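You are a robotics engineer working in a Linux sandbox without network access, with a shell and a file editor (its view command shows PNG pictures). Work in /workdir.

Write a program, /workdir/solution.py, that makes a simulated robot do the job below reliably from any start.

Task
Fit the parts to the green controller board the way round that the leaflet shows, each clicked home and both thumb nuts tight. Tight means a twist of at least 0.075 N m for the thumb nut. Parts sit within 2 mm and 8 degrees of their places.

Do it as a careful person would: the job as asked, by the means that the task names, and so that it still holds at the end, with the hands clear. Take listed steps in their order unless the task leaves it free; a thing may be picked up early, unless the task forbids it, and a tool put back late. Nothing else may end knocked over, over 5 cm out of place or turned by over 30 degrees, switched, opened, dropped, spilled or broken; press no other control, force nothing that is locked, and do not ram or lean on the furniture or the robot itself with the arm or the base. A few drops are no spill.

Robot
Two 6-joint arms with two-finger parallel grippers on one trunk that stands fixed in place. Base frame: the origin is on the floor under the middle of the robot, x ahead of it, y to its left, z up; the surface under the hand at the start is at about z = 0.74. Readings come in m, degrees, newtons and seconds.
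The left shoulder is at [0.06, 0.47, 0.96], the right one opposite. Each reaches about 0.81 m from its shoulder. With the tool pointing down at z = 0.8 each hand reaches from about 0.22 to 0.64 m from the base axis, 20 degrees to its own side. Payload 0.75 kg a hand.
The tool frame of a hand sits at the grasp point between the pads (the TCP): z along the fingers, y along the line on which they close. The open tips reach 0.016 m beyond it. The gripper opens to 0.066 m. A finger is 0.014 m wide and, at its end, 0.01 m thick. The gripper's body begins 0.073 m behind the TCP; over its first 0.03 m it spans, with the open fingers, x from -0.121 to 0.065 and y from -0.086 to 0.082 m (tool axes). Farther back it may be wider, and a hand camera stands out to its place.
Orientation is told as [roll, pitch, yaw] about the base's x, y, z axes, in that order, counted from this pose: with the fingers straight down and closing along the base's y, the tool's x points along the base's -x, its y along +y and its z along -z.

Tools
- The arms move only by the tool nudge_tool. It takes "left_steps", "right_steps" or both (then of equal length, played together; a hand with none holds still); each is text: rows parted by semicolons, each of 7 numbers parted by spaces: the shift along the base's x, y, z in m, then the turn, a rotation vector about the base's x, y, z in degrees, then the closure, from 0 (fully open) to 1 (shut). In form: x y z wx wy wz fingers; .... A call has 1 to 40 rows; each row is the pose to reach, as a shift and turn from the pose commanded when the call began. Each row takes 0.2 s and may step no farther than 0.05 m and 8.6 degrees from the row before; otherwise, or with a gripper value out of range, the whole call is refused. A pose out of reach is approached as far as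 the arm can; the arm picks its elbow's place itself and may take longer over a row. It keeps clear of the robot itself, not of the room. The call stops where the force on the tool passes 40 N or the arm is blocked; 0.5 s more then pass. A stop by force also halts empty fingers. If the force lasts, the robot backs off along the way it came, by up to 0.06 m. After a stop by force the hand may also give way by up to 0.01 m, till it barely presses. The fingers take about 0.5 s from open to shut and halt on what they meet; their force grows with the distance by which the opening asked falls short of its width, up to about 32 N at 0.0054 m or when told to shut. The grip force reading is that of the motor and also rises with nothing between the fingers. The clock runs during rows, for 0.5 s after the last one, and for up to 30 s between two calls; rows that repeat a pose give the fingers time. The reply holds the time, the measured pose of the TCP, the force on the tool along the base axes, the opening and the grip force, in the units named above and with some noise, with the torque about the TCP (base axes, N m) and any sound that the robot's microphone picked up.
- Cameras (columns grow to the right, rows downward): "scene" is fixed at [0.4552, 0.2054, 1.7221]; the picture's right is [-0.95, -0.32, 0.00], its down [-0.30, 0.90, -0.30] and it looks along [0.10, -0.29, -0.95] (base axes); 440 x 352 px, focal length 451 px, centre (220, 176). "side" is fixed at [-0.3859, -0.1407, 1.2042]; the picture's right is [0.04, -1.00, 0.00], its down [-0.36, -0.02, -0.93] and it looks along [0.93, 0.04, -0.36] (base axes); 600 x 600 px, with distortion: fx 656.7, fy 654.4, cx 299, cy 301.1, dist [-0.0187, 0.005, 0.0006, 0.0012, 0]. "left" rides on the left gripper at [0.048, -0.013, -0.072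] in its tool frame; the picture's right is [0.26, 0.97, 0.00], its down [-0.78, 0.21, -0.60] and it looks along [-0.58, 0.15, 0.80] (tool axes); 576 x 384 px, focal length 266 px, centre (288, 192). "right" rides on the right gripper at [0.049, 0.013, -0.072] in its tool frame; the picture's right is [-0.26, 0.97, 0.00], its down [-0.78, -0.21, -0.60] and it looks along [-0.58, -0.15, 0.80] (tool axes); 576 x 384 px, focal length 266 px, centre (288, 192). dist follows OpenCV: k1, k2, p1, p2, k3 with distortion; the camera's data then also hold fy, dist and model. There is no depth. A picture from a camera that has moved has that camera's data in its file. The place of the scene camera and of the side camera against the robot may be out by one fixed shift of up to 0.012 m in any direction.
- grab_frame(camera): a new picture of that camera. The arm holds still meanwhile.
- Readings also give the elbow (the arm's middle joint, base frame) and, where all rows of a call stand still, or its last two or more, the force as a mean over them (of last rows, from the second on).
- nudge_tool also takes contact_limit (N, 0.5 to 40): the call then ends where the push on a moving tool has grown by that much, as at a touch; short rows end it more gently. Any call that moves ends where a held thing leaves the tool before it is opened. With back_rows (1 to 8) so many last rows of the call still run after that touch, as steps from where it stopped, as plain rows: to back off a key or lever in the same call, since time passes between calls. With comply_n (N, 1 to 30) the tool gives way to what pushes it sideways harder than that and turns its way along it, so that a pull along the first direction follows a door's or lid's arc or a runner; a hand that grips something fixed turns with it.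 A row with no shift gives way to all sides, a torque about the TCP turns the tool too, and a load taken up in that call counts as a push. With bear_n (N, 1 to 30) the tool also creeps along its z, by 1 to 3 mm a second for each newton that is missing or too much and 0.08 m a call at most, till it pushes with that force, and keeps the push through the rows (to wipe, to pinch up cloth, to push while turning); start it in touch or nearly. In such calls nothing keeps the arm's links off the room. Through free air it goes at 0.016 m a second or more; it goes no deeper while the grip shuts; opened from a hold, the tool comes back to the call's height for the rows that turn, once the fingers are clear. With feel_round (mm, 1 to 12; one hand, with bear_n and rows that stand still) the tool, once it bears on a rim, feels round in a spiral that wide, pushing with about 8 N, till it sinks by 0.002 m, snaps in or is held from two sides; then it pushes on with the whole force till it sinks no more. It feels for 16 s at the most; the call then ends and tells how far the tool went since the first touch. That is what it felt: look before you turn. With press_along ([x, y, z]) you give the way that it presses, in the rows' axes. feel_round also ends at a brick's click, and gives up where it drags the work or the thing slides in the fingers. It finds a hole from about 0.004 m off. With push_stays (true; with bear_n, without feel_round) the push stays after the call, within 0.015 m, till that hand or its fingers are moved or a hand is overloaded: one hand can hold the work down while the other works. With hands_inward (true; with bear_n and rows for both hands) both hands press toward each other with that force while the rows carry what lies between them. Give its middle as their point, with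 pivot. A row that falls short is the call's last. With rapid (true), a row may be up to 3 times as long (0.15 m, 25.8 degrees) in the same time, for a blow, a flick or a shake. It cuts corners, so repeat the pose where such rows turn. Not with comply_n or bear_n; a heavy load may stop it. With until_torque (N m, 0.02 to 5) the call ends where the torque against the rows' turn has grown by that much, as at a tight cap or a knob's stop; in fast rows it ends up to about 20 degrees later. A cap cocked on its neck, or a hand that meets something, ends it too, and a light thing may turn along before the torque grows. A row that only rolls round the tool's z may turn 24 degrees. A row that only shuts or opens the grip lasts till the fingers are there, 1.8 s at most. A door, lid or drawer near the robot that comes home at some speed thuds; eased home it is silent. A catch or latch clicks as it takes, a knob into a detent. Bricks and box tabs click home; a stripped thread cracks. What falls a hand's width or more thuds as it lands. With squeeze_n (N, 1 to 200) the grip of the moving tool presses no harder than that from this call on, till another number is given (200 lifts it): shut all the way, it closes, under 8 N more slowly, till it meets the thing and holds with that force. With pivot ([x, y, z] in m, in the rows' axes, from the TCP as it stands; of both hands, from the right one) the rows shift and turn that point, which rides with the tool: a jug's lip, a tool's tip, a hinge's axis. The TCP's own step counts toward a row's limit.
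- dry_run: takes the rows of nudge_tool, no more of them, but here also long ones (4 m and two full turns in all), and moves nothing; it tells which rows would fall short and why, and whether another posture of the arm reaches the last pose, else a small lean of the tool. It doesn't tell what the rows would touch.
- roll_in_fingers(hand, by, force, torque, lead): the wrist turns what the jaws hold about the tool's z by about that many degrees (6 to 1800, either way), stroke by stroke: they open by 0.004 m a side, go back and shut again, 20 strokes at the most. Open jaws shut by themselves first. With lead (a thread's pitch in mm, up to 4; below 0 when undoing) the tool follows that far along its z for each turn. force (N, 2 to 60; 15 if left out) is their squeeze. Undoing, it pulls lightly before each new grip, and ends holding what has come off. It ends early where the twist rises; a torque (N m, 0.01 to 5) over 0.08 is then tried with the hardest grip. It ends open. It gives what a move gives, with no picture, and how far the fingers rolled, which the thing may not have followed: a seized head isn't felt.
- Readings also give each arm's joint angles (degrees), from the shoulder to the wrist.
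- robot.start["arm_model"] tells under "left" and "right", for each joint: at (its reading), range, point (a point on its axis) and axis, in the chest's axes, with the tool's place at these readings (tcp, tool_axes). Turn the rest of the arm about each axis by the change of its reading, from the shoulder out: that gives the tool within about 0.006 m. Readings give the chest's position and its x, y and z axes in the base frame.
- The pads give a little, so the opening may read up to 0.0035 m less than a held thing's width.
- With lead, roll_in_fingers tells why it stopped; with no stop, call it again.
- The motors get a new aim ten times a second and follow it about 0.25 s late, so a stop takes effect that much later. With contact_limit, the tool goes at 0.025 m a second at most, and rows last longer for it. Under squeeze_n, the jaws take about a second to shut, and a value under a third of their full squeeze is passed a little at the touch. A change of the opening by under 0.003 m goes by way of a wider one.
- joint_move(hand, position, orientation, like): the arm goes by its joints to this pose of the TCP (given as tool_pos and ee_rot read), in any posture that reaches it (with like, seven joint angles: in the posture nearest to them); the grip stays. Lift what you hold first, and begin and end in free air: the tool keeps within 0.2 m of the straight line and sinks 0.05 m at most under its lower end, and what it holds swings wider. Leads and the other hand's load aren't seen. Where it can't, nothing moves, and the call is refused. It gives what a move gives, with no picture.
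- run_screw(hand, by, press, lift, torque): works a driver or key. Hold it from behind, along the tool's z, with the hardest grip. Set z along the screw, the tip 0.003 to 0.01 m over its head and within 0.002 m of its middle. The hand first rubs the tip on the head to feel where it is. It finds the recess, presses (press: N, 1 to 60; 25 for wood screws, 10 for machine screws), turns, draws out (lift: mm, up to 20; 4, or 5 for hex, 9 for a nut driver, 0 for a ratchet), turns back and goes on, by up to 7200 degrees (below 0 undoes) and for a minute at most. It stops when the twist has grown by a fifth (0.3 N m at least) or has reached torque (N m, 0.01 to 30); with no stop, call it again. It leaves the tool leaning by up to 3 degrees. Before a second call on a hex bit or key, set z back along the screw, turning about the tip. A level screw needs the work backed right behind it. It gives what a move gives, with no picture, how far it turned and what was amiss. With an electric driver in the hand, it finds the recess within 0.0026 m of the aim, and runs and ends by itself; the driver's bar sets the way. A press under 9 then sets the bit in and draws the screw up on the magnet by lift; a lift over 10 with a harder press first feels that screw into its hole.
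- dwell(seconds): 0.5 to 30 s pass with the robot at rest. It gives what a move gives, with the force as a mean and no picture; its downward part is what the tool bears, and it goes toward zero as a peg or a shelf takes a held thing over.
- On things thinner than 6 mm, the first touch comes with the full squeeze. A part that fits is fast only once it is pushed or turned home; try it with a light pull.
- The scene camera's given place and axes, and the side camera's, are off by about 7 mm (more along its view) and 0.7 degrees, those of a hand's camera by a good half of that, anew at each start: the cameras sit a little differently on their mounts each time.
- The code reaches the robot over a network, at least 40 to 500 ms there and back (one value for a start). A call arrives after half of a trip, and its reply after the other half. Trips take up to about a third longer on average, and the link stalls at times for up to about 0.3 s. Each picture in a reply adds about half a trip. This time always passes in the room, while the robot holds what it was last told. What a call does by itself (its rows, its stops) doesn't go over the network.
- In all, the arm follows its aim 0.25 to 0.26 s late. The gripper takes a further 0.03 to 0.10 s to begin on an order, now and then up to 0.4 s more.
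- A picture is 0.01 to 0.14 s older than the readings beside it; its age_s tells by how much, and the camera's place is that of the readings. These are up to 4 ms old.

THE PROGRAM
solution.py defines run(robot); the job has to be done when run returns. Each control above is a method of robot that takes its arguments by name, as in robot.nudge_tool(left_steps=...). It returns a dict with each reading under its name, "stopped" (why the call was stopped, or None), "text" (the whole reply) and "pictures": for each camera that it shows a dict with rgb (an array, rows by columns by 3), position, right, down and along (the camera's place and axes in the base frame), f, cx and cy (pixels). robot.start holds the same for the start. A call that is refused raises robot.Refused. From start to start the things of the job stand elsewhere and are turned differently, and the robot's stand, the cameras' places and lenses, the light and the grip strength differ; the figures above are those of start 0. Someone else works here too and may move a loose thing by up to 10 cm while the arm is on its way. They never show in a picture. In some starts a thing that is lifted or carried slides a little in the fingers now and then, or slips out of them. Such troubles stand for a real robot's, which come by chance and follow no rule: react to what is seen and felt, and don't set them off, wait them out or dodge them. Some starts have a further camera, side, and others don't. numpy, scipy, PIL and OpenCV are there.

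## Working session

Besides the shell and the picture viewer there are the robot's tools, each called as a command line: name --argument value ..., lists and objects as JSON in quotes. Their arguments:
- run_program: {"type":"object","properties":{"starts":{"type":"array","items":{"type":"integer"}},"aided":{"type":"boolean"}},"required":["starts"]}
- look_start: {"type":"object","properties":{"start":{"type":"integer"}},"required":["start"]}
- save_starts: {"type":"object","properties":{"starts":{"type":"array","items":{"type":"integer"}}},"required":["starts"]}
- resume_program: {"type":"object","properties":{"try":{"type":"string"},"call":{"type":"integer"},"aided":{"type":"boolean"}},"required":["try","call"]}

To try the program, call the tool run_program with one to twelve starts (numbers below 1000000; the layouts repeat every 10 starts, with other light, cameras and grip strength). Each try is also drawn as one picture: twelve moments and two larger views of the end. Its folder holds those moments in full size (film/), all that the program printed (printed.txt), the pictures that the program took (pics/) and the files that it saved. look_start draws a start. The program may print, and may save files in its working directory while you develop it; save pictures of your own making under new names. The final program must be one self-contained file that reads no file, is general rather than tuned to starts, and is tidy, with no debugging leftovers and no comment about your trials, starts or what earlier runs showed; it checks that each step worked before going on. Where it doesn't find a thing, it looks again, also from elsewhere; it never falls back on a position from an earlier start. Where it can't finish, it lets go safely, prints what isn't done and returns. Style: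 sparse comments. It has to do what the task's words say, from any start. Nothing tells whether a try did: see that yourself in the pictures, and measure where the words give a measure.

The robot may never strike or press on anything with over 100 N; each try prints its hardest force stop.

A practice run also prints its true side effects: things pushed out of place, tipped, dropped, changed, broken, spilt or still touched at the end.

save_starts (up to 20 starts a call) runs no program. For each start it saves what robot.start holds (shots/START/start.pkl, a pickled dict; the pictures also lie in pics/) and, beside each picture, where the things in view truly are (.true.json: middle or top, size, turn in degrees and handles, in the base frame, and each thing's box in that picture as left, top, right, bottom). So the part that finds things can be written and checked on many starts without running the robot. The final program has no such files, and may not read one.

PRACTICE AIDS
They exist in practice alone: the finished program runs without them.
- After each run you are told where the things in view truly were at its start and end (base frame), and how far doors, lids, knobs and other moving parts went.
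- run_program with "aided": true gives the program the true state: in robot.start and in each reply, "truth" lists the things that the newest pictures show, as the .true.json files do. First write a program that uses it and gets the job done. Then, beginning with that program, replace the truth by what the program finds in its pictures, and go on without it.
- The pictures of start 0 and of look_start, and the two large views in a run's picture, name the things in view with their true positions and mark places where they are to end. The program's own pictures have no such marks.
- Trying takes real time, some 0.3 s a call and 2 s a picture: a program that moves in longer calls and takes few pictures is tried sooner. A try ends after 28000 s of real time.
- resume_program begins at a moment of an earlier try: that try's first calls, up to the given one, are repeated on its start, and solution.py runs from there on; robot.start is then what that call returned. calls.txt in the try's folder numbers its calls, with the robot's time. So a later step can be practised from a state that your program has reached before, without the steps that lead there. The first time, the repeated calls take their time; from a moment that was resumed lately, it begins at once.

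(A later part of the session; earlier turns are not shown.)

```bash
cd /workdir; cat src/hand.py src/scene.py
```

```text
from board import *

OPEN = 66.0
JOINT_RANGE = np.array([[-120, -60, 22, -85, 14, -170], [120, 69, 160, 85, 122, 170]])
STIFFNESS = np.array([3, 6, 6, 1, 3, 0.5])  # N m a degree


class Setback(Exception):
    """A step did not work as planned."""


class Hand:
    """One arm with its gripper and camera. Poses are true ones, unless called command or reading."""

    def __init__(self, robot, side):
        self.robot, self.side, self.reply = robot, side, robot.start
        self.offsets, self.mount_shift, self.sightings = np.zeros(6), np.zeros(6), []
        self.closure, self.way, self.load, self.snapped = 0.0, np.ones(6), None, False
        self.take_stock()

    def take_stock(self):
        self.command, self.aim = self.reading, self.joints

    @property
    def reading(self):
        turn = Rotation.from_euler('xyz', self.reply[self.side + '_ee_rot'], degrees=True).as_matrix()
        return pose(turn @ DOWN, np.array(self.reply[self.side + '_tool_pos']) * 1000)

    @property
    def joints(self):
        return inverse(self.side, self.reading)

    @property
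    def tool(self):
        return self.pose_at(self.joints)

    @property
    def mount(self):
        return remount(self.side, self.mount_shift)

    @property
    def width(self):
        return self.reply[self.side + '_gripper_width'] * 1000

    @property
    def force(self):
        return np.array(self.reply.get(self.side + '_mean force', self.reply[self.side + '_force']))

    def call(self, control, **arguments):
        """Use a control, and keep track of whether a part was last heard to snap in or to pop out."""
        try:
            self.reply = getattr(self.robot, control)(**arguments)
        except self.robot.Refused as refusal:
            raise Setback(refusal) from None
        for line in re.findall('^heard.*', self.reply['text'], re.MULTILINE):
            for sound in re.findall('snap|click|pop', line):
                self.snapped = sound != 'pop'

    def pose_at(self, q):
        return forward(self.side, q + self.offsets)

    def solve(self, T):
        return inverse(self.side, T) - self.offsets

    def reaches(self, T):
        q = self.solve(T)
        return bool(np.all(q > JOINT_RANGE[0]) and np.all(q < JOINT_RANGE[1]))

    def outward(self, point):
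        d = (point - SHOULDER[self.side]) * (1, 1, 0)
        return d / norm(d)

    def lead(self, q):
        """How far each joint's command must lead it to overcome friction on the way to q."""
        self.way = np.where(np.abs(q - self.aim) > (0.05, 0.02, 0.3, 0.1, 0.05, 0.1), np.sign(q - self.aim), self.way)
        self.aim = q
        span = norm((forward(self.side, q)[:3, 3] - SHOULDER[self.side])[:2])
        return np.where(self.way > 0, (0.12, -0.25, 0.1, 0.15, 0.15, 0.15),
                        (-0.12, -min(0.3 + 0.0045 * span, 2.9), -0.65, -0.15, -0.2, -0.15))

    def rows(self, commands):
        return ';'.join(' '.join('%.6f' % v for v in (*(T - self.command)[:3, 3] / 1000,
                                                      *rotvec(T @ inv(self.command)), self.closure))
                        for T in commands)

    def send(self, commands, **options):
        for first in range(0, len(commands), 40):
            batch = commands[first:first + 40]
            self.call('nudge_tool', **{self.side + '_steps': self.rows(batch)}, **options)
            self.command = batch[-1]
            if self.reply['stopped'] or 'out of reach' in self.reply['text']:
                reason = self.reply['stopped'] or 'out of reach'
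                self.jump(self.joints)
                raise Setback('the arm stopped short: %s' % reason)

    def jump(self, q):
        """Go by the robot's own joint move, which also tells exactly where the command is."""
        command = forward(self.side, q)
        angles = Rotation.from_matrix(command[:3, :3] @ DOWN).as_euler('xyz', degrees=True)
        self.take_stock()
        self.call('joint_move', hand=self.side, position=list(command[:3, 3] / 1000), orientation=list(angles))
        self.take_stock()
        if self.reply['stopped']:
            raise Setback('the arm stopped short: %s' % self.reply['stopped'])
        self.command = command

    def sweep(self, aims, hold=0, **options):
        """Turn the joints through the aims."""
        commands, a = [], inverse(self.side, self.command)
        for q in aims:
            b = q + self.lead(q)
            fine = [forward(self.side, joints) for joints in np.linspace(a, b, 11)]
            steps = np.array([untwist(inv(A) @ B) for A, B in zip(fine, fine[1:])])
            count = int(10 * max(norm(steps[:, :3], axis=1).max() / 42, norm(steps[:, 3:], axis=1).max() / 8)) + 1
            commands += [forward(self.side, joints) for joints in np.linspace(a, b, count + 1)[1:]]
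            a = b
        self.send(commands + commands[-1:] * hold, **options)

    def straight(self, A, B, pace=15):
        """Joint aims along the straight way from pose A to pose B."""
        shift, turn = (B - A)[:3, 3], rotvec(B @ inv(A))
        count = int(max(norm(shift) / pace, norm(turn) / 6)) + 1
        shares = np.r_[[0.1 / count] if norm(shift) > 8 else [], np.arange(1, count + 1) / count]
        return [self.solve(pose(rotation(turn * s) @ A[:3, :3], A[:3, 3] + shift * s)) for s in shares]

    def line(self, T, pace=15, **options):
        self.sweep(self.straight(self.pose_at(self.aim), T, pace), **options)

    def rise(self, height):
        self.line(lifted(self.pose_at(self.aim), height))

    def glide(self, T, gain=0.0, push=0.0):
        """Go on to T with the lead that the joints have now, and push down with push newtons more.

        The waist and elbow stick in a descent, so the other joints make up the tool's error, by gain.
        """
        J, free, trim = jacobian(self.side, self.aim)[:3], [1, 3, 4], np.zeros(6)
        error = (self.pose_at(self.aim) - self.tool)[:3, 3]
        trim[free] = np.linalg.solve(J[:, free].T @ J[:, free] + 0.3 * np.eye(3), J[:, free].T @ error)
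        trim = gain * trim.clip(-1.5, 1.5) - np.degrees(J[2]) / 1000 * push / STIFFNESS
        start, q = inverse(self.side, self.command), self.solve(T)
        change, self.aim = q - self.aim + trim, q
        self.send([forward(self.side, start + share * change) for share in (0.5, 1, 1)])

    def descend(self, T, tolerance=1.1, tries=3):
        """Come down on T in steady strokes, each joint's friction taken up first; returns what is missing."""
        for again in range(tries):
            if again:
                self.line(lifted(T, 30))
            self.sweep([self.solve(lifted(T, height)) + (0, 0, -bend, 0, bend, 0)
                        for height, bend in ((37, 2), (31, 0.5), (23, 0))], hold=1)
            for height, gain in ((14, 1), (6, 0.6), (0, 0.5)):
                self.glide(lifted(T, height), gain)
            error = (T - self.tool)[:3, 3]
            if norm(error * (1, 1, 0.5)) < tolerance:
                break
        return error

    def rest(self):
        """Move the command to the middle of the joints' friction, so that the arm stops creeping."""
        q = self.joints
        sag = (0, 0.0023 * norm((self.tool[:3, 3] - SHOULDER[self.side])[:2]), 0.28, 0, 0, 0)
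        self.send([forward(self.side, q - sag)])
        self.aim = q

    def spin(self, angle, **options):
        """Roll the wrist alone to this angle."""
        start = inverse(self.side, self.command)
        rolls = np.linspace(start[5], angle, int(abs(angle - start[5]) / 22) + 2)[1:]
        for batch in np.array_split(rolls, int(abs(angle - start[5]) / 165) + 1):
            self.send([forward(self.side, np.r_[start[:5], roll]) for roll in batch], **options)
        self.aim = np.r_[self.aim[:5], angle]

    def meets_twist(self, angle, torque):
        """Roll the wrist towards this angle; true if it is stopped by that torque."""
        try:
            self.spin(angle, until_torque=torque)
        except Setback as stop:
            if 'torque' not in str(stop):
                raise
            return True
        return False

    def grip(self, width, **options):
        self.closure = float(np.clip(1 - width / OPEN, 0, 1))
        self.send([self.command] * 3, **options)

    def look(self):
        return View(self, self.robot.grab_frame(camera=self.side)['pictures'][self.side], self.width)
from hand import *

CARRY, HIGH, BENCH = 845.0, 1060.0, 445.0
LEAFLET_LEAN = rotation((-27, 0, 0))
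BEAM = (pose(), (-200, -600, TABLE), (155, 600, 912))
BODY = np.vstack([box_skin(*corners, step) for *corners, step in (
    ((-23, -79, -100), (23, 79, -73), 14), ((-121, -38, -130), (65, 38, -73), 14),
    ((40, -23, -70), (58, 23, -62), 16), ((-35, -35, -240), (35, 35, -140), 35))])


def finger_points(width):
    ends = np.array([finger(sign, width, 88)[0].reshape(2, 4, 3) for sign in (1, -1)])
    return np.linspace(ends[:, 0], ends[:, 1], 18).reshape(-1, 3)


class Part:
    def __init__(self, name, T, score=0.0, share=1.0):
        self.name, self.shape, self.T, self.score, self.share = name, SHAPES[name], T, score, share
        self.home, self.turned = False, 0

    @property
    def box(self):
        return self.T, self.shape.low, self.shape.high

    def distance(self, point):
        return self.shape.distance(apply(inv(self.T), [point]))[0]

    @property
    def centre(self):
        return apply(self.T, self.shape.centre)


class Scene:
    """What is known of the room, and moves that keep clear of it."""

    def __init__(self, robot):
        self.hands = [Hand(robot, side) for side in ('left', 'right')]
        self.board = self.leaflet = self.active = None
        self.loose, self.placed, self.ground, self.seen = [], {}, [], 0
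        self.trying, self.failures, self.doubts = pose(), [], []

    @property
    def fitted(self):
        return list(self.placed.values())

    def boxes(self, skip=None):
        boxes = [(pose(), (-2000, -2000, 0), (2000, 2000, TABLE)), BEAM]
        if self.board is not None:
            boxes += [(self.board, (-120, -78, -30), (120, 78, -18)), (self.board, (-110, -68, -30), (110, 68, 2))]
            boxes += [(self.board, (x - 3, y - 3, 0), (x + 3, y + 3, 19)) for x, y in ((29, -2), (95, -2), (78, -48))]
            boxes.append(self.leaflet)
        return boxes + [part.box for part in self.loose + self.fitted if part is not skip]

    def gauge(self, skip=None, table=True):
        """A function that tells how far some points keep from everything but skip."""
        frames, lows, highs = (np.array(column, float) for column in zip(*self.boxes(skip)[0 if table else 1:]))
        frames = inv(frames)
        turns = frames[:, :3, :3].transpose(1, 0, 2).reshape(-1, 3)
        origins = (frames[:, :3, 3] - (lows + highs) / 2).T[..., None]
        halves = (highs - lows).T[..., None] / 2

        def gap(points):
            off = np.abs((turns @ points.T).reshape(3, len(frames), -1) + origins) - halves
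            return (np.sqrt((off.clip(0) ** 2).sum(0)) + off.max(0).clip(None, 0)).min()
        return gap

    def raised(self, hand, T, z):
        U = lifted(T, max(0, z - T[2, 3]))
        for _ in range(60):
            if hand.reaches(U):
                break
            U = shifted(U, -4 * hand.outward(U[:3, 3]))
        return hand.solve(U)

    def tucked(self, hand, T, z):
        out = hand.outward(T[:3, 3])
        return hand.solve(tool_pose(SHOULDER[hand.side] * (1, 1, 0) + 330 * out + (0, 0, z), heading(out)))

    def route(self, hand, T):
        """Joint aims that take the hand, and what it holds, to T over everything."""
        A, gap = hand.pose_at(hand.aim), self.gauge()
        points = np.vstack([BODY, finger_points(hand.width)])
        if hand.load:
            points = np.vstack([points, apply(hand.load.T, box_skin(*hand.load.box[1:], 12))])
        ends = [hand.aim, hand.solve(T)]
        room = min(12, *(gap(apply(hand.pose_at(q), points)) - 2 for q in ends))
        low = [[]] if min(A[2, 3], T[2, 3]) > CARRY - 5 or np.abs(ends[1] - ends[0])[:5].max() < 4 else []
        over = [[self.raised(hand, U, z) for U in (A, T)] for z in (CARRY, 870, 930, HIGH)]
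        around = [[over[1][0], self.tucked(hand, A, z), self.tucked(hand, T, z), over[1][1]] for z in (950, HIGH)]
        for between in low + over + around:
            way = [ends[0], *between, ends[1]]
            if all(gap(apply(hand.pose_at(q), points)) > room for a, b in zip(way, way[1:])
                   for q in np.linspace(a, b, int(np.abs(b - a).max() / 3) + 2)):
                return way[1:]
        raise Setback('no clear way')

    def travel(self, hand, T):
        if self.active not in (None, hand):
            self.park(self.active)
        self.active, self.trying = hand, T
        way = self.route(hand, T)
        if hand.tool[2, 3] < CARRY - 10 and len(way) > 1:
            hand.line(hand.pose_at(way.pop(0)))
        last = way.pop() if T[2, 3] < CARRY - 10 and len(way) > 1 else None
        eased = [a + share * (b - a) for a, b in zip([hand.aim] + way, way) for share in (0.04, 1)]
        hand.sweep(eased, hold=2 if last is None else 0)
        if last is not None:
            hand.line(T, hold=2)

    def perch(self, hand, turn=30, span=220, lean=0):
        """A pose high over everything, with the arm turned inward."""
        yaw = turn if hand.side == 'right' else -turn
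        return tool_pose(SHOULDER[hand.side] * (1, 1, 0) + rz(yaw) @ (span, 0, HIGH), yaw, lean)

    def room(self, gap, T, points):
        """How far the points of a tool at T keep from things and from the sides of the bench."""
        points = apply(T, points)
        if self.board is None:
            return gap(points)
        return min(gap(points), BENCH - np.abs(apply(inv(self.board), points)[:, 0]).max())

    def allowed(self, hand, T):
        """Whether the robot will go to a pose; close to its own frame it has to be asked."""
        points = apply(T, np.vstack([BODY, finger_points(OPEN)]))
        if (points - BEAM[2])[:, [0, 2]].max(1).min() > 45:
            return True
        T = shifted(T, (-3, 0, 0))
        way = [*np.linspace(hand.aim, self.raised(hand, T, HIGH), 6)[1:], hand.solve(T)]
        rows = hand.rows([forward(hand.side, q) for q in way])
        return 'no clear posture' not in hand.robot.dry_run(**{hand.side + '_steps': rows})['text']

    def wariness(self, T):
        """The cost of trying again at a pose where something has gone wrong."""
        return sum(4 * np.exp(-(norm(rotvec(T @ inv(U))) / 20) ** 2) for U in self.failures if norm((T - U)[:2, 3]) < 40)

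    def park(self, hand):
        self.active = hand
        self.travel(hand, self.perch(hand))
        self.active = None

    def viewpoint(self, hand, point, distance, spins=range(-150, 151, 30), leans=range(-15, 46, 15), floor=0):
        """A pose from which the hand's camera sees the point steeply and clear of the fingers, or None."""
        choices = []
        for lean, spin, aside, stretch in product(leans, spins, (14, 24), (1, 1.2, 1.5, 1.9)):
            R = tool_pose((0, 0, 0), heading(hand.outward(point)), lean)[:3, :3] @ rz(spin)
            sight = ry(-aside)[:, 2]
            T = pose(R, point - R @ (hand.mount[:3, 3] + distance * stretch * sight))
            slant = np.degrees(np.arccos(-(R @ sight)[2]))
            cost = stretch + (max(0, slant - 22) / 25) ** 2 + np.abs(hand.solve(T) - hand.aim).max() / 400
            T = lifted(T, max(0, floor - T[2, 3]))
            choices.append((cost + abs(lean) / 200 + self.wariness(T), T))
        gap, points = self.gauge(), np.vstack([BODY, finger_points(OPEN)])
        for _, T in sorted(choices, key=lambda choice: choice[0]):
            sight = np.linspace(point + (0, 0, 40), (T @ hand.mount)[:3, 3], 12)[2:]
            if hand.reaches(T) and self.room(gap, T, points) > 16 and gap(sight) > 14 and self.allowed(hand, T):
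                return T
        return None

    def look_at(self, hand, point, distance, **choices):
        T = self.viewpoint(hand, point, distance, **choices)
        if T is None:
            return None
        self.travel(hand, T)
        return hand.look()
```

```bash
cd /workdir; cat src/survey.py src/plan.py
```

```text
from scene import *

FIELD = level_grid(400, 2)[45:265]
# Inward turns and leans of a hand that looks for the board.
SCANS = [((30, 10), (45, -10), (60, 10)), ((60, -10), (45, 10), (30, -10)), ((35, 30), (55, 30), (75, 10))]


def leaflet_frame(offset, yaw):
    return pose(rz(yaw) @ LEAFLET_LEAN, (0, offset, TABLE - BOARD_TOP))


def find_leaflet(views, board):
    """The leaflet as a box: the leaning plane behind the board on which the pictures agree best."""
    def texture(view):
        logs, clear = np.log(view.image().mean(2) + 10), np.float32(cv2.erode(view.clear, np.ones((9, 9))))
        detail = blur(logs, 1.5) - blur(logs * clear, 7) / (blur(clear, 7) + 1e-6)
        return np.tanh(detail * 5) * clear

    textures = [(inv(board) @ view.camera, texture(view)) for view in views]
    u, v = np.meshgrid(np.arange(-420, 421, 6.0), np.arange(46, 280, 6.0))
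    sheet = np.dstack([u, 0 * u, v])

    def agreement(plane):
        points = apply(leaflet_frame(*plane), sheet)
        seen = np.array([sample(image, project(camera, points), cv2.BORDER_CONSTANT) for camera, image in textures])
        return (seen.sum(0) ** 2 - (seen ** 2).sum(0)).sum() / ((seen ** 2).sum() + 10)

    plane = max(product(range(60, 220, 6), range(-28, 29, 4)), key=agreement)
    for step in (2, 0.7):
        plane = max(plane + step * level_grid(2, 1)[..., :2].reshape(-1, 2) * (1, 0.5), key=agreement)
    frame = board @ leaflet_frame(*plane)
    flats = [laid_flat(view, view.camera, apply(frame, sheet), 2) for view in views]
    green = sum((greenness(rgb) > 0.15) * usable for rgb, usable in flats) / (sum(usable for _, usable in flats) + 0.5)
    printed = u[0, (green > 0.5).sum(0) >= 4]
    if agreement(plane) < 0.3 or len(printed) < 15:
        return None
    first, last = printed[0] - 30, printed[-1] + 30
    return frame, (min(first, last - 440), 0, 0), (max(last, first + 440), 100, 300)


def thingness(view, points):
    """How much each point of the table looks like a small thing, and how well it is seen."""
    rgb, usable = laid_flat(view, view.camera, points, 0.4)
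    usable = cv2.erode(usable, np.ones((3, 3)))
    tint, edges = np.dsplit(features(np.float32(rgb)) * usable[..., None], 2)
    plain = cv2.medianBlur(np.uint8(norm(tint, axis=2) * 255 + (1 - usable) * 40), 31) < 60
    colour = norm(blur(tint, 2) - blur(tint, 10), axis=2)
    corners = blur(norm(edges, axis=2), 3.5) - norm(blur(edges, 3.5), axis=2)
    return (0.5 * colour + corners) * plain, blur(usable, 4) ** 3


def best_views(views, point, count):
    def worth(view):
        share = view.shows(project(view.camera, point + level_grid(20, 10))).mean()
        return share ** 3 / max(norm(view.camera[:3, 3] - point), 120)

    views = sorted(views, key=worth, reverse=True)[:count]
    return [view for view in views if worth(view) >= 0.4 * worth(views[0])]


def upright(names):
    return [(name, pose(None, (0, 0, TABLE))) for name in names]


def identify(point, views, kinds):
    """The part that best explains what the views show at a point, or None. Kinds are names with poses."""
    views = best_views(views, point, 3)
    patches, guesses = [Patch(view, view.camera, point, 75, 1.5) for view in views[:2]], []
    for name, rest in kinds:
        shape = SHAPES[name]
        T = shifted(rest, (point - apply(rest, shape.centre)) * (1, 1, 0))
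        trials = best_turn(shape, T, patches, level_grid(4 + 0.6 * shape.radius, 1.5), (0, 0, 1),
                           turns(shape, T, min(36, 800 / shape.radius)))
        guesses.append((name, max(trials, key=score_of)))
    guesses.sort(key=lambda guess: -guess[1].score)
    patches, found = [Patch(view, view.camera, point, 75, 0.8) for view in views], []
    for name, guess in guesses[:3]:
        shape = SHAPES[name]
        if guess.share > 0.1 and guess.score > 0.5 * guesses[0][1].score:
            for angle in turns(shape, guess.T, 90 if shape.radius < 18 else 180):
                T = turned(guess.T, apply(guess.T, shape.centre), (0, 0, angle))
                found.append(Part(name, *refine(shape, T, patches, level_grid(4, 0.4), steps=(14, 7))))
    best = max(found, key=score_of, default=None)
    return best if best and best.share > 0.38 and best.score > 0.12 * best.shape.radius ** 2 else None


class Surveyor(Scene):
    def wake(self):
        """Lift both hands clear of the table."""
        for hand in self.hands * 4:
            if norm((hand.tool - self.perch(hand))[:3, 3]) > 40:
                try:
                    hand.jump(hand.solve(self.perch(hand)))
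                except Setback:
                    pass
        for hand in self.hands:
            hand.grip(OPEN)

    def scan(self, hand, turn, lean):
        self.travel(hand, self.perch(hand, turn, 350, lean))
        return hand.look()

    def find_board(self):
        views, unknown = {hand: [] for hand in self.hands}, self.hands
        for ways in SCANS:
            spots = []
            for hand in self.hands:
                views[hand] += [self.scan(hand, *way) for way in ways]
                spots += [spot_board(view) for view in views[hand][-len(ways):]]
            unknown = [hand for hand in unknown if not find_fingers(hand, views[hand])]
            if unknown and ways is SCANS[0]:
                continue
            for _, board in sorted(spots, key=lambda spot: -spot[0])[:4]:
                hand = min(self.hands, key=lambda hand: norm(board[:3, 3] - SHOULDER[hand.side]))
                try:
                    self.study_board(hand, board, views[hand])
                    self.main, self.helper = hand, self.hands[1 - self.hands.index(hand)]
                    return
                except Setback:
                    self.board, hand.sightings, hand.offsets = None, [], np.zeros(6)
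        raise Setback('the board was not found')

    def study_board(self, hand, guess, views):
        """Find the board and the leaflet exactly, and with them the arm's errors."""
        far = self.look_at(hand, guess[:3, 3], 330, floor=HIGH, spins=(0,), leans=(0, -10, 10, 20))
        score, board = spot_board(far) if far else (0, None)
        if score < 0.5:
            raise Setback('no board is there')
        if board[:2, 1] @ board[:2, 3] < 0:
            board = board @ pose(rz(180))
        self.board, self.leaflet = board, (board @ leaflet_frame(20, 0), (-450, 0, 0), (450, 100, 300))
        view = self.look_at(hand, apply(board, (0, -10, 0)), 215) or far
        score, seen = spot_board(view)
        for turn in (0, 180):
            found = register(view, seen @ pose(rz(turn)), 12)
            if found:
                break
        else:
            raise Setback('the print on the board was not made out')
        hand.sightings = [(view.joints, found[1])]
        self.board = calibrate(hand, seen @ pose(rz(turn)), True)
        self.leaflet = (self.board @ leaflet_frame(55, 0), (-450, 0, 0), (450, 100, 300))
        views = views + [far, view]
        back = heading(self.board[:3, 1])
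        for x, y, distance, yaw, lean in ((50, 0, 200, 0, 0), (-30, 0, 220, 10, 10), (70, -20, 150, -60, 0),
                                          (-50, -10, 160, 40, 25), (40, -30, 150, 90, -12), (0, -20, 140, -20, 10)):
            point = apply(self.board, (x, y, 0))
            spin = wrap(heading(hand.outward(point)) - back - yaw)
            view = self.look_at(hand, point, distance, spins=(spin, spin / 2), leans=(lean, lean + 12, lean + 25))
            found = view and register(view, self.board, 8 if len(hand.sightings) < 3 else 4)
            if found:
                views.append(view)
                hand.sightings.append((view.joints, found[1]))
                self.board = calibrate(hand, self.board, True)
        if len(hand.sightings) < 4:
            raise Setback('the board was seen from too few sides')
        self.leaflet = find_leaflet(views, self.board) or self.leaflet

    def field(self):
        return apply(self.board, FIELD) * (1, 1, 0) + (0, 0, TABLE + 12)

    def observe(self, views, kinds, faintest=0.2):
        """Bring the list of loose parts up to date with what the views show."""
        points = self.field()
        views = [view.without([BEAM, self.leaflet]) for view in views]
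        board = [(self.board, (-118, -76, -22), (118, 76, -19)), (self.board, (-110, -68, -3), (110, 68, 3))]
        board += [part.box for part in self.fitted]
        marks, covers = np.array([thingness(view.without(board), points) for view in views]).swapaxes(0, 1)
        marks, cover = (marks * covers).sum(0) / (covers.sum(0) + 0.3), covers.sum(0)
        self.seen += cover
        peaks = ndimage.maximum_filter(marks, 13)
        for part in list(self.loose):
            cell = np.unravel_index(norm(points - part.centre, axis=2).argmin(), cover.shape)
            if cover[cell] > 0.9 and peaks[cell] < 0.06:
                self.lose(part)
        spots = (marks == peaks) & (marks > faintest)
        for point in points[spots][np.argsort(-marks[spots])]:
            if all(part.distance(point) > 12 for part in self.loose):
                part = identify(point, views, kinds)
                if part and all(other.distance(part.centre) > 3 for other in self.loose):
                    self.loose.append(part)
                    if part.share > 0.55 and part.score > 0.3 * part.shape.radius ** 2:
                        self.ground.append(part.centre[:2])

    def lose(self, part):
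        self.loose.remove(part)
        self.seen = np.minimum(self.seen, norm(self.field() - part.centre, axis=2) / 100 - 1.3)

    def doubt(self, part):
        """Forget a part that a closer look did not bear out, and be wary of finding it there again."""
        self.doubts.append(part)
        self.lose(part)

    def doubted(self, part):
        return sum(other.name == part.name and norm(other.centre - part.centre) < 15 for other in self.doubts)

    def look_round(self, aims, spins=range(-150, 151, 30)):
        views = []
        for point in aims:
            for hand in sorted(self.hands, key=lambda hand: hand is not self.main):
                view = hand.sightings and self.look_at(hand, point, 240, spins=spins)
                if view:
                    views.append(view)
                    break
        return views

    def survey(self):
        aims = [(200, -10), (190, -170), (0, -130), (0, -230), (-190, -170), (-190, -10)]
        self.observe(self.look_round([apply(self.board, (x, y, -10)) for x, y in aims]), upright(SHAPES))

    def seek(self, name):
        """Look over the least known parts of the table until parts of this kind turn up; returns them."""
        points, views = self.field(), []
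        x, y = FIELD[..., 0], FIELD[..., 1]
        behind = apply(inv(self.leaflet[0]), points)[..., 1] > -15
        likely = (np.abs(x) < 360) & (y > -280) & (points[..., 0] > 175) & ~(behind & (y > 60))
        likely &= np.maximum(np.abs(x) - 122, np.abs(y) - 80) > 0
        for attempt in range(24):
            parts = [part for part in self.loose if part.name == name and self.doubted(part) <= 1 + attempt // 6]
            if parts:
                return [part for part in parts if part.score >= 0.4 * max(map(score_of, parts))]
            need = blur(np.float32(likely * np.exp(-1.5 * self.seen)), 25)
            aim = points[np.unravel_index((need * likely).argmax(), need.shape)]
            spins = [(spin + 90 * attempt + 180) % 360 - 180 for spin in (-30, 0, 30)]
            fresh = self.look_round([aim], spins) or self.look_round([aim])
            self.seen = self.seen + 0.7 * (norm(points - aim, axis=2) < 60)
            if fresh:
                views = views[-1:] + fresh
                self.observe(views, upright(SHAPES), 0.2)
                self.observe(views, upright([name]), 0.08)
        raise Setback('no %s was found' % name)
from survey import *

# For each kind of part: the heights between which it is gripped, how far it goes in,
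# and the height and opening at which the fingertips can press it home.
Fit = namedtuple('Fit', 'tips top depth face straddle')
FITS = {'driver': Fit(13.2, 22, 6, 22, 0), 'relay': Fit(15, 26, 7, 31, 0), 'processor': Fit(6.3, 10.1, 6, 11.1, 0),
        'radio': Fit(6.3, 10.1, 6, 10.1, 11), 'display': Fit(6.3, 10.1, 6, 10.1, 27), 'nut': Fit(6.5, 13, 2, 13, 0),
        'wide terminal': Fit(11, 21, 8, 23, 0), 'narrow terminal': Fit(11, 21, 8, 23, 0),
        'fuse': Fit(12.5, 22, 10, 22, 0), 'knob': Fit(5, 15, 12, 17, 0)}
PAD = np.array([(x, 0, 15.6 - up) for up in np.arange(0, 16, 0.5) for x in np.arange(-7, 12, 0.2)
                if -1.5 - 0.36 * up <= x <= 8.2 + 0.2 * up])
LEANS = (3, *range(-48, 55, 6))
Grasp = namedtuple('Grasp', 'hold width cost')
Plan = namedtuple('Plan', 'cost hand grasp start goal final')
Choice = namedtuple('Choice', 'cost grasp place')
cost_of = attrgetter('cost')


@lru_cache(None)
def gripped(name):
    """The corners of the solids that lie between the pads."""
    return np.vstack([corners for corners, *_ in SHAPES[name].solids
                      if corners[:, 2].max() > FITS[name].tips and corners[:, 2].min() < FITS[name].top])


def pads_at(yaw, lean, point, span):
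    """The tool's pose with its tips at the point's height and the lowest span of its pads centred on it."""
    pad = apply(tool_pose((0, 0, 0), 0, lean), PAD)
    low = pad[:, 2].min()
    return tool_pose(point - rz(yaw) @ (pad[pad[:, 2] < low + span, 0].mean(), 0, low), yaw, lean)


@lru_cache(None)
def grasps(name):
    """Poses of the tool in the part's frame, with the pads flat on two opposite faces."""
    fit, corners, found = FITS[name], gripped(name), []
    middle = np.r_[(corners.max(0) + corners.min(0))[:2] / 2, fit.tips]
    for yaw, lean in product(range(0, SHAPES[name].period or 1, 90), LEANS):
        hold, width = pads_at(yaw, lean, middle, fit.top - fit.tips), np.ptp((corners @ rz(yaw))[:, 1])
        if name == 'nut' and 0 <= lean <= 6:
            hold = shifted(hold, 1.3 * hold[:3, 0])  # nearer to the axis about which the wrist rolls
        if width < 50:
            found.append(Grasp(hold, width, (lean / 25) ** 2 + (fit.top < 11 and yaw % 180 > 0)))
    return found


def presses(name):
    fit = FITS[name]
    return [Grasp(pads_at(yaw, lean, np.array([2 * (name == 'driver'), 0, fit.face]), 0.4), fit.straddle, (lean / 20) ** 2)
            for yaw, lean in product(range(0, SHAPES[name].period or 1, 180 if fit.straddle else 90), LEANS)]


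def strain(hand, T):
    """How awkward it is for the arm to come down on a pose; infinite if it can't."""
    if not (hand.reaches(T) and hand.reaches(lifted(T, 35))):
        return np.inf
    q = hand.solve(T)
    return (max(0, 48 - q[2]) / 12) ** 2 + (max(0, 30 - q[4]) / 10) ** 2 + (q[5] / 300) ** 2


class Planner(Surveyor):
    def crowding(self, gap, T, width):
        """How tight it is for the tool to come down on a pose; infinite if it would touch something."""
        fingers, body = (min(self.room(gap, lifted(T, height), points) for height in (0, 15, 35))
                         for points in (finger_points(width), BODY))
        return (2.5 / fingers) ** 2 + (12 / body) ** 2 if fingers > 1 and body > 4 else np.inf

    def choose(self, hand, gap, shape, place, grasp, skews=(0,)):
        """The cost of a grasp on a part at a place, which may count as turned by its symmetry or by a skew."""
        options = []
        for turn, skew in product(range(0, 360, shape.period or 20), skews if shape.period else (0,)):
            T = turned(place @ pose(rz(turn)), apply(place, shape.centre), (0, 0, skew))
            options.append((Choice(strain(hand, T @ grasp.hold) + (skew / 7) ** 2, grasp, T), abs(skew) / 2))
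        best = Choice(np.inf, grasp, place)
        for choice, wider in sorted(options, key=lambda option: option[0].cost):
            if choice.cost + 0.5 < best.cost:
                T = choice.place @ grasp.hold
                cost = choice.cost + self.crowding(gap, T, grasp.width + 8 + wider) + self.wariness(T)
                if cost < best.cost and self.allowed(hand, T):
                    best = choice._replace(cost=cost)
        return best

    def spots(self):
        """Places that are surely on the table."""
        corners = apply(self.board, [(x, y, 0) for x in (-115, 115) for y in (-75, 75)])[:, :2]
        hull = ConvexHull(np.vstack([corners, *self.ground])).equations
        points = self.field()[::12, ::12][self.seen[::12, ::12] > 0.5] * (1, 1, 0) + (0, 0, TABLE)
        return points[((points[:, :2] @ hull[:, :2].T + hull[:, 2]).max(1) < 0) & (points[:, 0] > BEAM[2][0] + 130)]

    def plan(self, part, seat):
        """The easiest next move of a part: to its seat, or first to a free spot on the table."""
        gap, shape = self.gauge(part), part.shape
        picks = [self.choose(self.main, gap, shape, part.T, grasp) for grasp in grasps(part.name)]
        fits = [self.choose(self.main, gap, shape, seat, grasp) for grasp in grasps(part.name)]
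        if part.name == 'nut':
            fits = [fit._replace(cost=fit.cost + ((180 - tilt(fit.grasp.hold)) / 4) ** 4) for fit in fits]
        best = min((Plan(pick.cost + pick.grasp.cost + fit.cost, self.main, pick.grasp, pick.place, fit.place, True)
                    for pick, fit in zip(picks, fits)), key=cost_of)
        fit = min(fits, key=lambda fit: fit.cost + fit.grasp.cost)
        for hand, toll in ((self.main, 5), (self.helper, 9)):
            if fit.cost + fit.grasp.cost + toll > best.cost:
                break
            pick = min((self.choose(hand, gap, shape, part.T, grasp, range(-40, 41, 10)) for grasp in grasps(part.name)),
                       key=lambda pick: pick.cost + pick.grasp.cost)
            cost = pick.cost + pick.grasp.cost + fit.cost + fit.grasp.cost + toll
            if cost < best.cost:
                extra, stage = self.staging(part, gap, hand, pick.grasp, fit.grasp)
                best = min(best, Plan(cost + extra, hand, pick.grasp, pick.place, stage, False), key=cost_of)
        return best

    def staging(self, part, gap, hand, first, second):
        """A pose on the table where one hand can leave the part and the main hand can take it up."""
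        apart, options = self.gauge(part, table=False), []
        for spot in self.spots():
            free = apart(spot[None] + (0, 0, 5)) - part.shape.radius
            if free > 10:
                for yaw in range(0, 360, 20):
                    T = pose(rz(yaw), spot)
                    options.append((strain(hand, T @ first.hold) + 10 / free + norm(spot - part.centre) / 500, T))
        best = (np.inf, None)
        for cost, T in sorted(options, key=lambda option: option[0]):
            if cost + 0.7 < best[0]:
                cost += self.choose(self.main, gap, part.shape, T, second).cost
            if cost + 0.5 < best[0]:
                cost += self.crowding(gap, T @ first.hold, first.width + 8) + self.wariness(T @ first.hold)
                if cost < best[0] and self.allowed(hand, T @ first.hold):
                    best = (cost, T)
        return best
```

```bash
cd /workdir; cat src/board.py rig.py solution.py; cat tmp/sum.py; cat sh2.py; df -h /workdir | tail -1; du -sh runs
```

```text
from match import *

# The board's frame: origin in the middle of its top, x to the right and y to the back, as on the leaflet.
TABLE, BOARD_TOP = 740.0, 762.0
OUTLINES = [(-84, 47, 24.6, 20.6), (-44, 47, 24.6, 20.6), (-4, 47, 24.6, 20.6), (42, 47, 35.65, 21.7),
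            (88, 47, 35.65, 21.7), (-72, 2, 49.8, 23.65), (-16, 2, 27.6, 21.6), (62, -2, 83.6, 37.6)]
VIAS = np.array([pair.split(',') for pair in """
    -98.1,33.9 -97.8,-14.1 -97.7,-50.5 -96.8,20.9 -95.0,-37.9 -94.0,20.4 -88.1,-27.9 -85.9,-25.0
    -83.6,-13.9 -83.0,35.9 -74.0,17.0 -69.1,-45.7 -68.8,27.9 -68.8,37.5 -64.9,26.6 -64.7,-15.8
    -61.2,-41.8 -60.2,-47.5 -56.6,-41.1 -55.7,-36.6 -55.5,-50.8 -54.6,20.7 -54.3,-34.1 -54.1,-16.9
    -52.3,-48.0 -51.7,-56.1 -51.5,-14.5 -50.8,25.1 -50.5,24.0 -46.6,-15.4 -45.1,27.3 -44.5,19.6
    -43.2,-21.2 -36.8,25.5 -35.3,-23.4 -34.5,-14.4 -33.1,-3.4 -32.6,-28.0 -31.4,-7.8 -29.8,-35.7
    -26.5,-40.8 -26.1,24.1 -24.9,-49.7 -24.1,-36.4 -23.5,53.8 -20.8,-24.4 -20.2,-29.6 -20.2,14.7
    -20.0,-33.8 -17.9,-44.2 -17.0,-55.0 -14.3,30.7 -13.9,-53.3 -12.7,-19.7 -12.1,26.1 -11.7,-37.9
    -9.7,-43.7 -9.1,16.3 -8.7,-32.9 -6.0,22.1 -2.6,14.3 -2.2,-23.8 -1.6,-25.9 1.0,-49.2 2.6,27.1
    4.1,-2.5 4.2,6.1 5.2,-13.5 7.3,-37.1 8.4,-22.7 8.4,34.2 9.8,-15.5 11.0,47.6 12.1,66.2 14.6,37.8
    14.8,-27.9 15.2,3.6 15.5,-15.8 16.8,-0.3 17.2,-17.3 18.0,13.4 18.3,-37.6 18.3,-19.6 18.9,-33.3
    19.7,-28.7 21.4,-35.2 22.9,18.2 24.6,-32.7 35.6,-37.6 36.5,-44.4 41.5,-48.5 45.9,26.3 53.5,-39.4
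    55.7,-41.0 60.0,-29.2 60.1,29.6 61.1,63.2 61.4,48.2 62.8,33.7 64.3,-27.6 66.8,-21.7 66.9,65.9
    67.9,43.5 70.1,28.8 70.1,25.4 71.7,27.9 75.2,-32.2 81.5,-33.8 84.4,-34.2 86.1,-32.6 97.2,28.1
    99.7,-48.2
    """.split()], float)
CELL = 0.5
BOARD_GRID = np.dstack([*np.meshgrid(np.arange(-120, 120, CELL), np.arange(-80, 80, CELL)), np.zeros((320, 480))])


def board_print():
    x, y = BOARD_GRID[..., 0], BOARD_GRID[..., 1]
    marks = np.zeros(x.shape)
    for a, b, length, width in OUTLINES:
        off = np.maximum(np.abs(x - a) - length / 2, np.abs(y - b) - width / 2)
        marks += np.exp(-0.5 * (off / 0.45) ** 2)
    for a, b in VIAS:
        marks += np.exp(-0.5 * ((x - a) ** 2 + (y - b) ** 2) / 0.6 ** 2)
    return marks.clip(0, 1).astype(np.float32)


BOARD_PRINT = board_print()


def laid_flat(view, camera, points, cell):
    """The picture's colours at a grid of points, with the table about white, and where they are in sight."""
    pixels = project(camera, points)
    spacing = np.maximum(*(norm(np.gradient(pixels, axis=axis), axis=2) for axis in (0, 1)))
    usable = view.shows(pixels) * (spacing < 8 * cell)
    image = view.image() / view.white
    soft = 0.4 * np.median(spacing[usable > 0]) if usable.any() else 1
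    return sample(blur(image, max(soft, 0.3)), pixels) / (np.percentile(image, 75) + 1), usable


def greenness(rgb):
    return (rgb[..., 1] - 0.7 * rgb[..., 0] - 0.3 * rgb[..., 2]) / (rgb.mean(2) + 0.1)


def spot_board(view):
    """How well a green rectangle of the board's size shows, and its pose up to half a turn."""
    camera = view.camera
    ahead = camera[:2, 2] / max(-camera[2, 2], 0.7) * 0.5 * (camera[2, 3] - BOARD_TOP)
    points = level_grid(480, 4) + np.r_[camera[:2, 3] + ahead, BOARD_TOP]
    rgb, usable = laid_flat(view, camera, points, 4)
    green = np.float32(np.clip(greenness(rgb) / 0.1 - 2, -1, 1) * usable)
    best = (-1, None)
    for yaw in range(0, 180, 3):
        x, y, _ = np.abs(level_grid(160, 4) @ rz(yaw)).transpose(2, 0, 1)
        off = np.maximum(x - 110, y - 68)
        wanted = np.where(off < 0, 1, -1.5 * (off < 22))
        _, score, _, (j, i) = cv2.minMaxLoc(cv2.filter2D(green, -1, wanted / np.abs(wanted).sum(),
                                                         borderType=cv2.BORDER_CONSTANT))
        if score > best[0]:
            best = (score, pose(rz(yaw), points[i, j]))
    return best


def bright_marks(view, camera):
    """The picture laid onto the board's plane, reduced to its small bright marks."""
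    pixels = project(camera, BOARD_GRID)
    flat = sample(view.image(), pixels, cv2.BORDER_CONSTANT)
    ground = cv2.morphologyEx(flat, cv2.MORPH_OPEN, np.ones((9, 9)))
    marks = (flat - ground)[..., 0] / (blur(ground[..., 1], 4) + 20)
    clear = cv2.erode(view.shows(pixels), np.ones((5, 5)))
    return marks / np.sqrt(1 + marks ** 2) * clear


def match_patches(view, camera, half, reach, soft):
    """Board points, the pixels where they show, and how firmly in each direction."""
    seen, wanted = blur(bright_marks(view, camera), soft), blur(BOARD_PRINT, soft)
    seen = np.pad(seen, reach)
    points, found, firmness = [], [], []
    for row in np.linspace(half + 20, 300 - half, 280 // half - 1).astype(int):
        for col in np.linspace(half + 20, 460 - half, 440 // half - 1).astype(int):
            patch = wanted[row - half:row + half, col - half:col + half]
            around = seen[row - half:row + half + 2 * reach, col - half:col + half + 2 * reach]
            if patch.sum() < 15 or around.max() < 0.05:
                continue
            score = cv2.matchTemplate(around, patch, cv2.TM_CCOEFF_NORMED)
            _, best, _, (j, i) = cv2.minMaxLoc(score[1:-1, 1:-1])
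            s = score[i:i + 3, j:j + 3]
            if best < 0.45 or best < s.max() - 0.01:
                continue
            slope = np.array([s[1, 2] - s[1, 0], s[2, 1] - s[0, 1]]) / 2
            mixed = (s[0, 2] + s[2, 0] - s[0, 0] - s[2, 2]) / 4
            curve, axes = np.linalg.eigh([[2 * best - s[1, 0] - s[1, 2], mixed],
                                          [mixed, 2 * best - s[0, 1] - s[2, 1]]])
            curve = curve.clip(0)
            shift = np.array([j, i]) + 1 - reach + (axes @ (slope @ axes / (curve + 0.002))).clip(-1, 1)
            weight = patch / patch.sum()
            middle = np.tensordot(weight, BOARD_GRID[row - half:row + half, col - half:col + half], 2)
            points.append(middle[:2])
            found.append(middle + np.r_[shift * CELL, 0])
            firmness.append((axes * np.sqrt(curve * 8) * best ** 2 * soft ** 0.5).T)
    if len(points) < 5:
        return None
    return np.array(points), project(camera, found), np.array(firmness)


def mark_errors(camera, marks):
    points, pixels, firmness = marks
    return np.einsum('nij,nj->ni', firmness, on_level(camera, pixels, 0)[:, :2] - points)


def fit_camera(camera, marks, doubt, noise):
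    spread = np.array([1, 1, 1, 0.3, 0.3, 0.3]) * doubt
    x = np.zeros(6)
    for scale in (4 * noise, noise, noise):
        weights = 1 / np.hypot(1, norm(mark_errors(camera @ twist(x), marks), axis=1, keepdims=True) / scale)
        x = least_squares(lambda x: np.r_[(mark_errors(camera @ twist(x), marks) * weights / noise).ravel(),
                                          x / spread], x, method='lm', x_scale=1.0).x
    return camera @ twist(x)


def register(view, board, doubt):
    """The camera's pose in the board's frame and the marks that fix it, or None."""
    camera = inv(board) @ view.camera
    stages = [(50, 24, 2.5), (36, 10, 1.5), (24, 5, 0.8), (24, 3, 0.6)]
    for half, reach, soft in stages[0 if doubt > 5 else 1 if doubt > 1.5 else 2:]:
        marks = match_patches(view, camera, half, reach, soft)
        if marks is None:
            return None
        camera = fit_camera(camera, marks, doubt, 0.25 * soft)
    good = norm(mark_errors(camera, marks), axis=1) < 0.25
    if good.sum() < max(8, 0.6 * len(good)):
        return None
    return camera, tuple(part[good] for part in marks)


def finger_lines(mount, width):
    """Pixels along the outlines of the open fingers, with their outward normals."""
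    pixels, normals = [], []
    for sign in (1, -1):
        near, far = np.array([8.18, sign * width / 2, 15.56]), np.array([-1.52, sign * width / 2, 15.56])
        back, rising = near + (0, sign * 2.24, 0), np.array([0.2, sign * 0.44, -1])
        inner = np.array([-0.36, sign * 0.1, -1])
        for a, b, outward, count in ((back + 2 * rising, back + 26 * rising, sign, 14),
                                     (0.75 * near + 0.25 * far, 0.25 * near + 0.75 * far, -sign, 4),
                                     (far + 3 * inner, far + 50 * inner, -sign, 24)):
            pixels.append(project(mount, np.linspace(a, b, count)))
            normals.append(np.tile(outward * across(pixels[-1][-1] - pixels[-1][0]), (count, 1)))
    return np.vstack(pixels), np.vstack(normals)


def remount(side, x):
    return pose(rotation(x[3:]) @ MOUNT[side][:3, :3], MOUNT[side][:3, 3] + x[:3])


def find_fingers(hand, views):
    """Find where the camera sits on its mount from the outlines of the open fingers."""
    greys = [view.image().mean(2) for view in views]
    width = np.mean([view.width for view in views])
    brightest = np.log(blur(np.max(greys, 0), 1.5) + 15)

    def contrast(shift, gap):
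        pixels, normals = finger_lines(shifted(MOUNT[hand.side], shift), width)
        return (sample(brightest, pixels + gap * normals) - sample(brightest, pixels - gap * normals)).mean()

    shift = np.zeros(3)
    for step, count in ((2.5, 4), (1.0, 2)):
        trials = shift + step * (np.indices([2 * count + 1] * 3).reshape(3, -1).T - count)
        shift = max(trials, key=lambda trial: contrast(trial, 2 * step))
    hand.mount_shift = np.r_[shift, 0, 0, 0]
    for reach in (7, 5):
        pixels, normals = finger_lines(hand.mount, width)
        t = np.arange(-reach, reach + 0.1, 0.5)
        profile = np.array([sample(grey, pixels[:, None] + normals[:, None] * t[:, None]) for grey in greys])
        dark, light = profile[..., :3].mean(-1), profile[..., -3:].mean(-1)
        share = ((profile - dark[..., None]) / (light - dark + 1e-6)[..., None]).clip(0, 1)
        offsets = np.ma.array(-0.5 * (share - 0.5).sum(-1),
                              mask=(light < 2 * dark + 20) | (profile[..., -6:].std(-1) > 0.1 * light))
        offsets = np.ma.median(offsets, 0)
        hand.outline = (width, pixels + normals * offsets.filled(0)[:, None], ~np.ma.getmaskarray(offsets))
        calibrate(hand)
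    return hand.outline[2].sum() > 40 and np.median(np.abs(finger_errors(hand, hand.mount))) < 0.5


def finger_errors(hand, mount):
    width, found, good = hand.outline
    pixels, normals = finger_lines(mount, width)
    return ((found - pixels) * normals).sum(1)[good]


def calibrate(hand, board=None, move_board=False):
    """Fit the joints' zero errors and the camera's mount to all that the hand has seen."""
    def placed(x):
        return shifted(board, x[12:15]) @ pose(rz(x[15]))

    def errors(x):
        mount = remount(hand.side, x[6:12])
        parts = [finger_errors(hand, mount) / 0.6, x[:6] / (0.1 if move_board else 1, 0.5, 0.5, 3, 3, 3),
                 x[6:12] / (4, 4, 4, 0.25, 0.25, 0.25)]
        for joints, marks in hand.sightings:
            camera = inv(placed(x)) @ forward(hand.side, joints + x[:6]) @ mount
            parts.append(mark_errors(camera, marks).ravel() * 20 / np.sqrt(len(marks[0]) + 10))
        if move_board:
            return np.concatenate(parts + [x[12:] / 100, [(placed(x)[2, 3] - BOARD_TOP) / 0.2]])
        return np.concatenate(parts + [x[12:] * 1000])

    x = least_squares(errors, np.r_[hand.offsets, hand.mount_shift, np.zeros(4)], loss='soft_l1', max_nfev=40,
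                      x_scale='jac').x
    hand.offsets, hand.mount_shift = x[:6], x[6:12]
    return placed(x) if move_board else board
"""dev harness: records every call and picture"""
import sys,pickle,time,traceback; sys.path.insert(0,'/workdir/src')
import numpy as np, cv2
np.set_printoptions(precision=2,suppress=True,linewidth=200)
NAMES={'driver module':'driver','plug-in relay':'relay','processor module':'processor','radio module':'radio','display module':'display','thumb nut':'nut','wide terminal block':'wide terminal','narrow terminal block':'narrow terminal','cartridge fuse':'fuse','push-on knob':'knob'}
class Rec:
    def __init__(s,robot):
        s.robot=robot; s.start=robot.start; s.Refused=robot.Refused; s.calls=[]; s.pics=[]; s.tag=''; s.truth=robot.start.get('truth'); s.hands={}; s.extra={}; s.n=0; s.last=robot.start
    def __getattr__(s,name):
        f=getattr(s.robot,name)
        def g(**k):
            before={h:H.command.copy() for h,H in s.hands.items()}
            r=f(**k); s.n+=1
            if 'truth' in r: s.truth=r['truth']
            if name=='grab_frame':
                c=k['camera']; p=dict(r['pictures'][c]); H=s.hands.get(c)
                p['rgb']=cv2.imencode('.png',p['rgb'])[1].ravel(); p.update(tag=s.tag,cam=c,n=s.n,truth=r.get('truth'))
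                if H: p.update(w=H.width,offsets=H.offsets.copy(),mount_shift=H.mount_shift.copy())
                s.pics.append(p)
            else:
                if name!='dry_run': s.last=r
                s.calls.append(dict(name=name,args=k,tag=s.tag,n=s.n,before=before,offsets={h:H.offsets.copy() for h,H in s.hands.items()},reply={a:b for a,b in r.items() if a not in('pictures','arm_model','truth')}))
            return r
        return g
    def save(s): pickle.dump(dict(log=s.pics,calls=s.calls,extra=s.extra),open('log.pkl','wb'))
def news(reply):
    """the reply's lines that are not plain readings"""
    return ' | '.join(l for l in reply['text'].split('\n') if not l.startswith(('left_','right_','chest','clock','left joints','right joints')))
def load(run):
    L=pickle.load(open(f'/workdir/runs/{run}/log.pkl','rb'))
    for p in L['log']:
        if p['rgb'].ndim==1: p['rgb']=cv2.imdecode(p['rgb'],1)
    return L
def fmt(x):
    if isinstance(x,np.ndarray): return '['+' '.join('%.1f'%v for v in x.ravel())+']'
    if isinstance(x,(float,np.floating)): return '%.2f'%x if abs(x)<10 else '%.0f'%x
    return str(x)
def wire(R,*mods):
    f=open('notes.txt','w')
    def note(*a): print(R.n,*map(fmt,a),file=f,flush=True)
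    def tag(t): R.tag=t
    for m in mods: m.note=note; m.tag=tag
    return note
def checkpoint(S,R,name):
    hs=[(h,h.robot) for h in S.hands]
    for h,_ in hs: h.robot=None
    keep=[h.reply for h in S.hands]
    for h in S.hands: h.reply={k:v for k,v in h.reply.items() if k!='pictures'}
    pickle.dump((S,R.n),open(f'cp_{name}.pkl','wb'))
    for h,r in hs: h.robot=r
def restore(R,run,name):
    S,n=pickle.load(open(f'/workdir/runs/{run}/cp_{name}.pkl','rb'))
    for h in S.hands: h.robot=R
    R.n=n; R.hands={h.side:h for h in S.hands}; return S
def drive(robot,work,subset=None):
    R=Rec(robot); f=open('notes.txt','w'); box={}
    def note(*a):
        print(R.n,*map(fmt,a),file=f,flush=True)
        if a[0]=='SETBACK' and not isinstance(a[1],work.Setback): print(R.n,'CRASH',traceback.format_exc().replace('\n',' / ')[-700:],file=f,flush=True)
        S=box['S']
        if a[0]=='STEP':
            R.extra.update(board=S.board,main=S.main.side); checkpoint(S,R,a[1])
    def tag(t): R.tag=t
    work.note=note; work.tag=tag
    init=work.Fitter.__init__
    def made(S,robot): init(S,robot); box['S']=S; R.hands={h.side:h for h in S.hands}
    work.Fitter.__init__=made
    if subset is not None:
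        fit=work.Fitter.fit
        work.Fitter.fit=lambda S,step: fit(S,step) if work.STEPS.index(step) in subset else None
    try: work.run(R)
    finally:
        note('END',R.last['clock'],time.process_time()); R.save()
import sys; sys.path.insert(0,'/workdir')
from rig import *
import work
def run(robot): drive(robot,work)
"""compact per-run summary"""
import sys,glob
for d in sorted(glob.glob(f'/workdir/runs/{sys.argv[1]}*')):
    out=[]; side='?'
    for l in open(d+'/notes.txt'):
        w=l.split()
        if len(w)<2: continue
        if w[1]=='STEP': out.append('|'+w[2])
        elif w[1]=='plan' and 'False' in w: out.append('stage'+'H'*(side not in w))
        elif w[1] in('left','right') and not out: side=w[1]
        elif w[1]=='SETBACK': out.append('!%s(%s)'%(w[0],' '.join(w[2:]).replace('the ','').replace('is not where it was','gone')[:60]))
        elif w[1] in('MISS','WIDTH','NOT','LOST','ASTRAY','CRASH'): out.append(w[1]+w[0])
        elif w[1]=='SLID': out.append('s%.1f'%float(w[2]))
        elif w[1]=='press': out.append('press')
        elif w[1]=='centre': out.append('c')
        elif w[1]=='END': out.append('END %s calls %ss cpu %s'%(w[0],w[2],w[3]))
    print(d.split('/')[-1],side,' '.join(out))
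import sys,pickle,cv2,numpy as np,argparse
from mont import mont
a=argparse.ArgumentParser(); a.add_argument('f'); a.add_argument('idx',nargs='*'); a.add_argument('-c',type=int,default=3); a.add_argument('-s',type=float,default=1); a.add_argument('-g',type=float); a.add_argument('--crop',type=int,nargs=4); a.add_argument('-r',action='store_true'); a.add_argument('-l',action='store_true')
a=a.parse_args()
L=pickle.load(open(a.f if a.f.endswith('pkl') else f'runs/{a.f}/log.pkl','rb'))['log']
if a.l: print(' '.join(f"{i}:{p['tag']}" for i,p in enumerate(L))); sys.exit()
idx=[]
for t in a.idx: idx+=[int(t)] if t.lstrip('-').isdigit() else [i for i,p in enumerate(L) if all(w in p['tag'] for w in t.split('+'))]
ims=[]
for i in idx:
    im=L[i]['rgb']; im=(cv2.imdecode(im,1) if im.ndim==1 else im)[:,:,::-1].copy()
    if a.crop: im=im[a.crop[1]:a.crop[3],a.crop[0]:a.crop[2]].copy()
    if a.r: im=im[::-1,::-1].copy()
    if a.g: im=(255*(im/255.)**a.g).astype(np.uint8)
    im=cv2.resize(im,None,fx=a.s,fy=a.s,interpolation=cv2.INTER_CUBIC)
    cv2.putText(im,f"{i} {L[i]['tag']}",(3,12),0,0.45,(0,255,255),1)
    ims.append(im)
mont(ims,cols=a.c)
/dev/vda        252G  2.6G   79G   4% /
1011M	runs
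```

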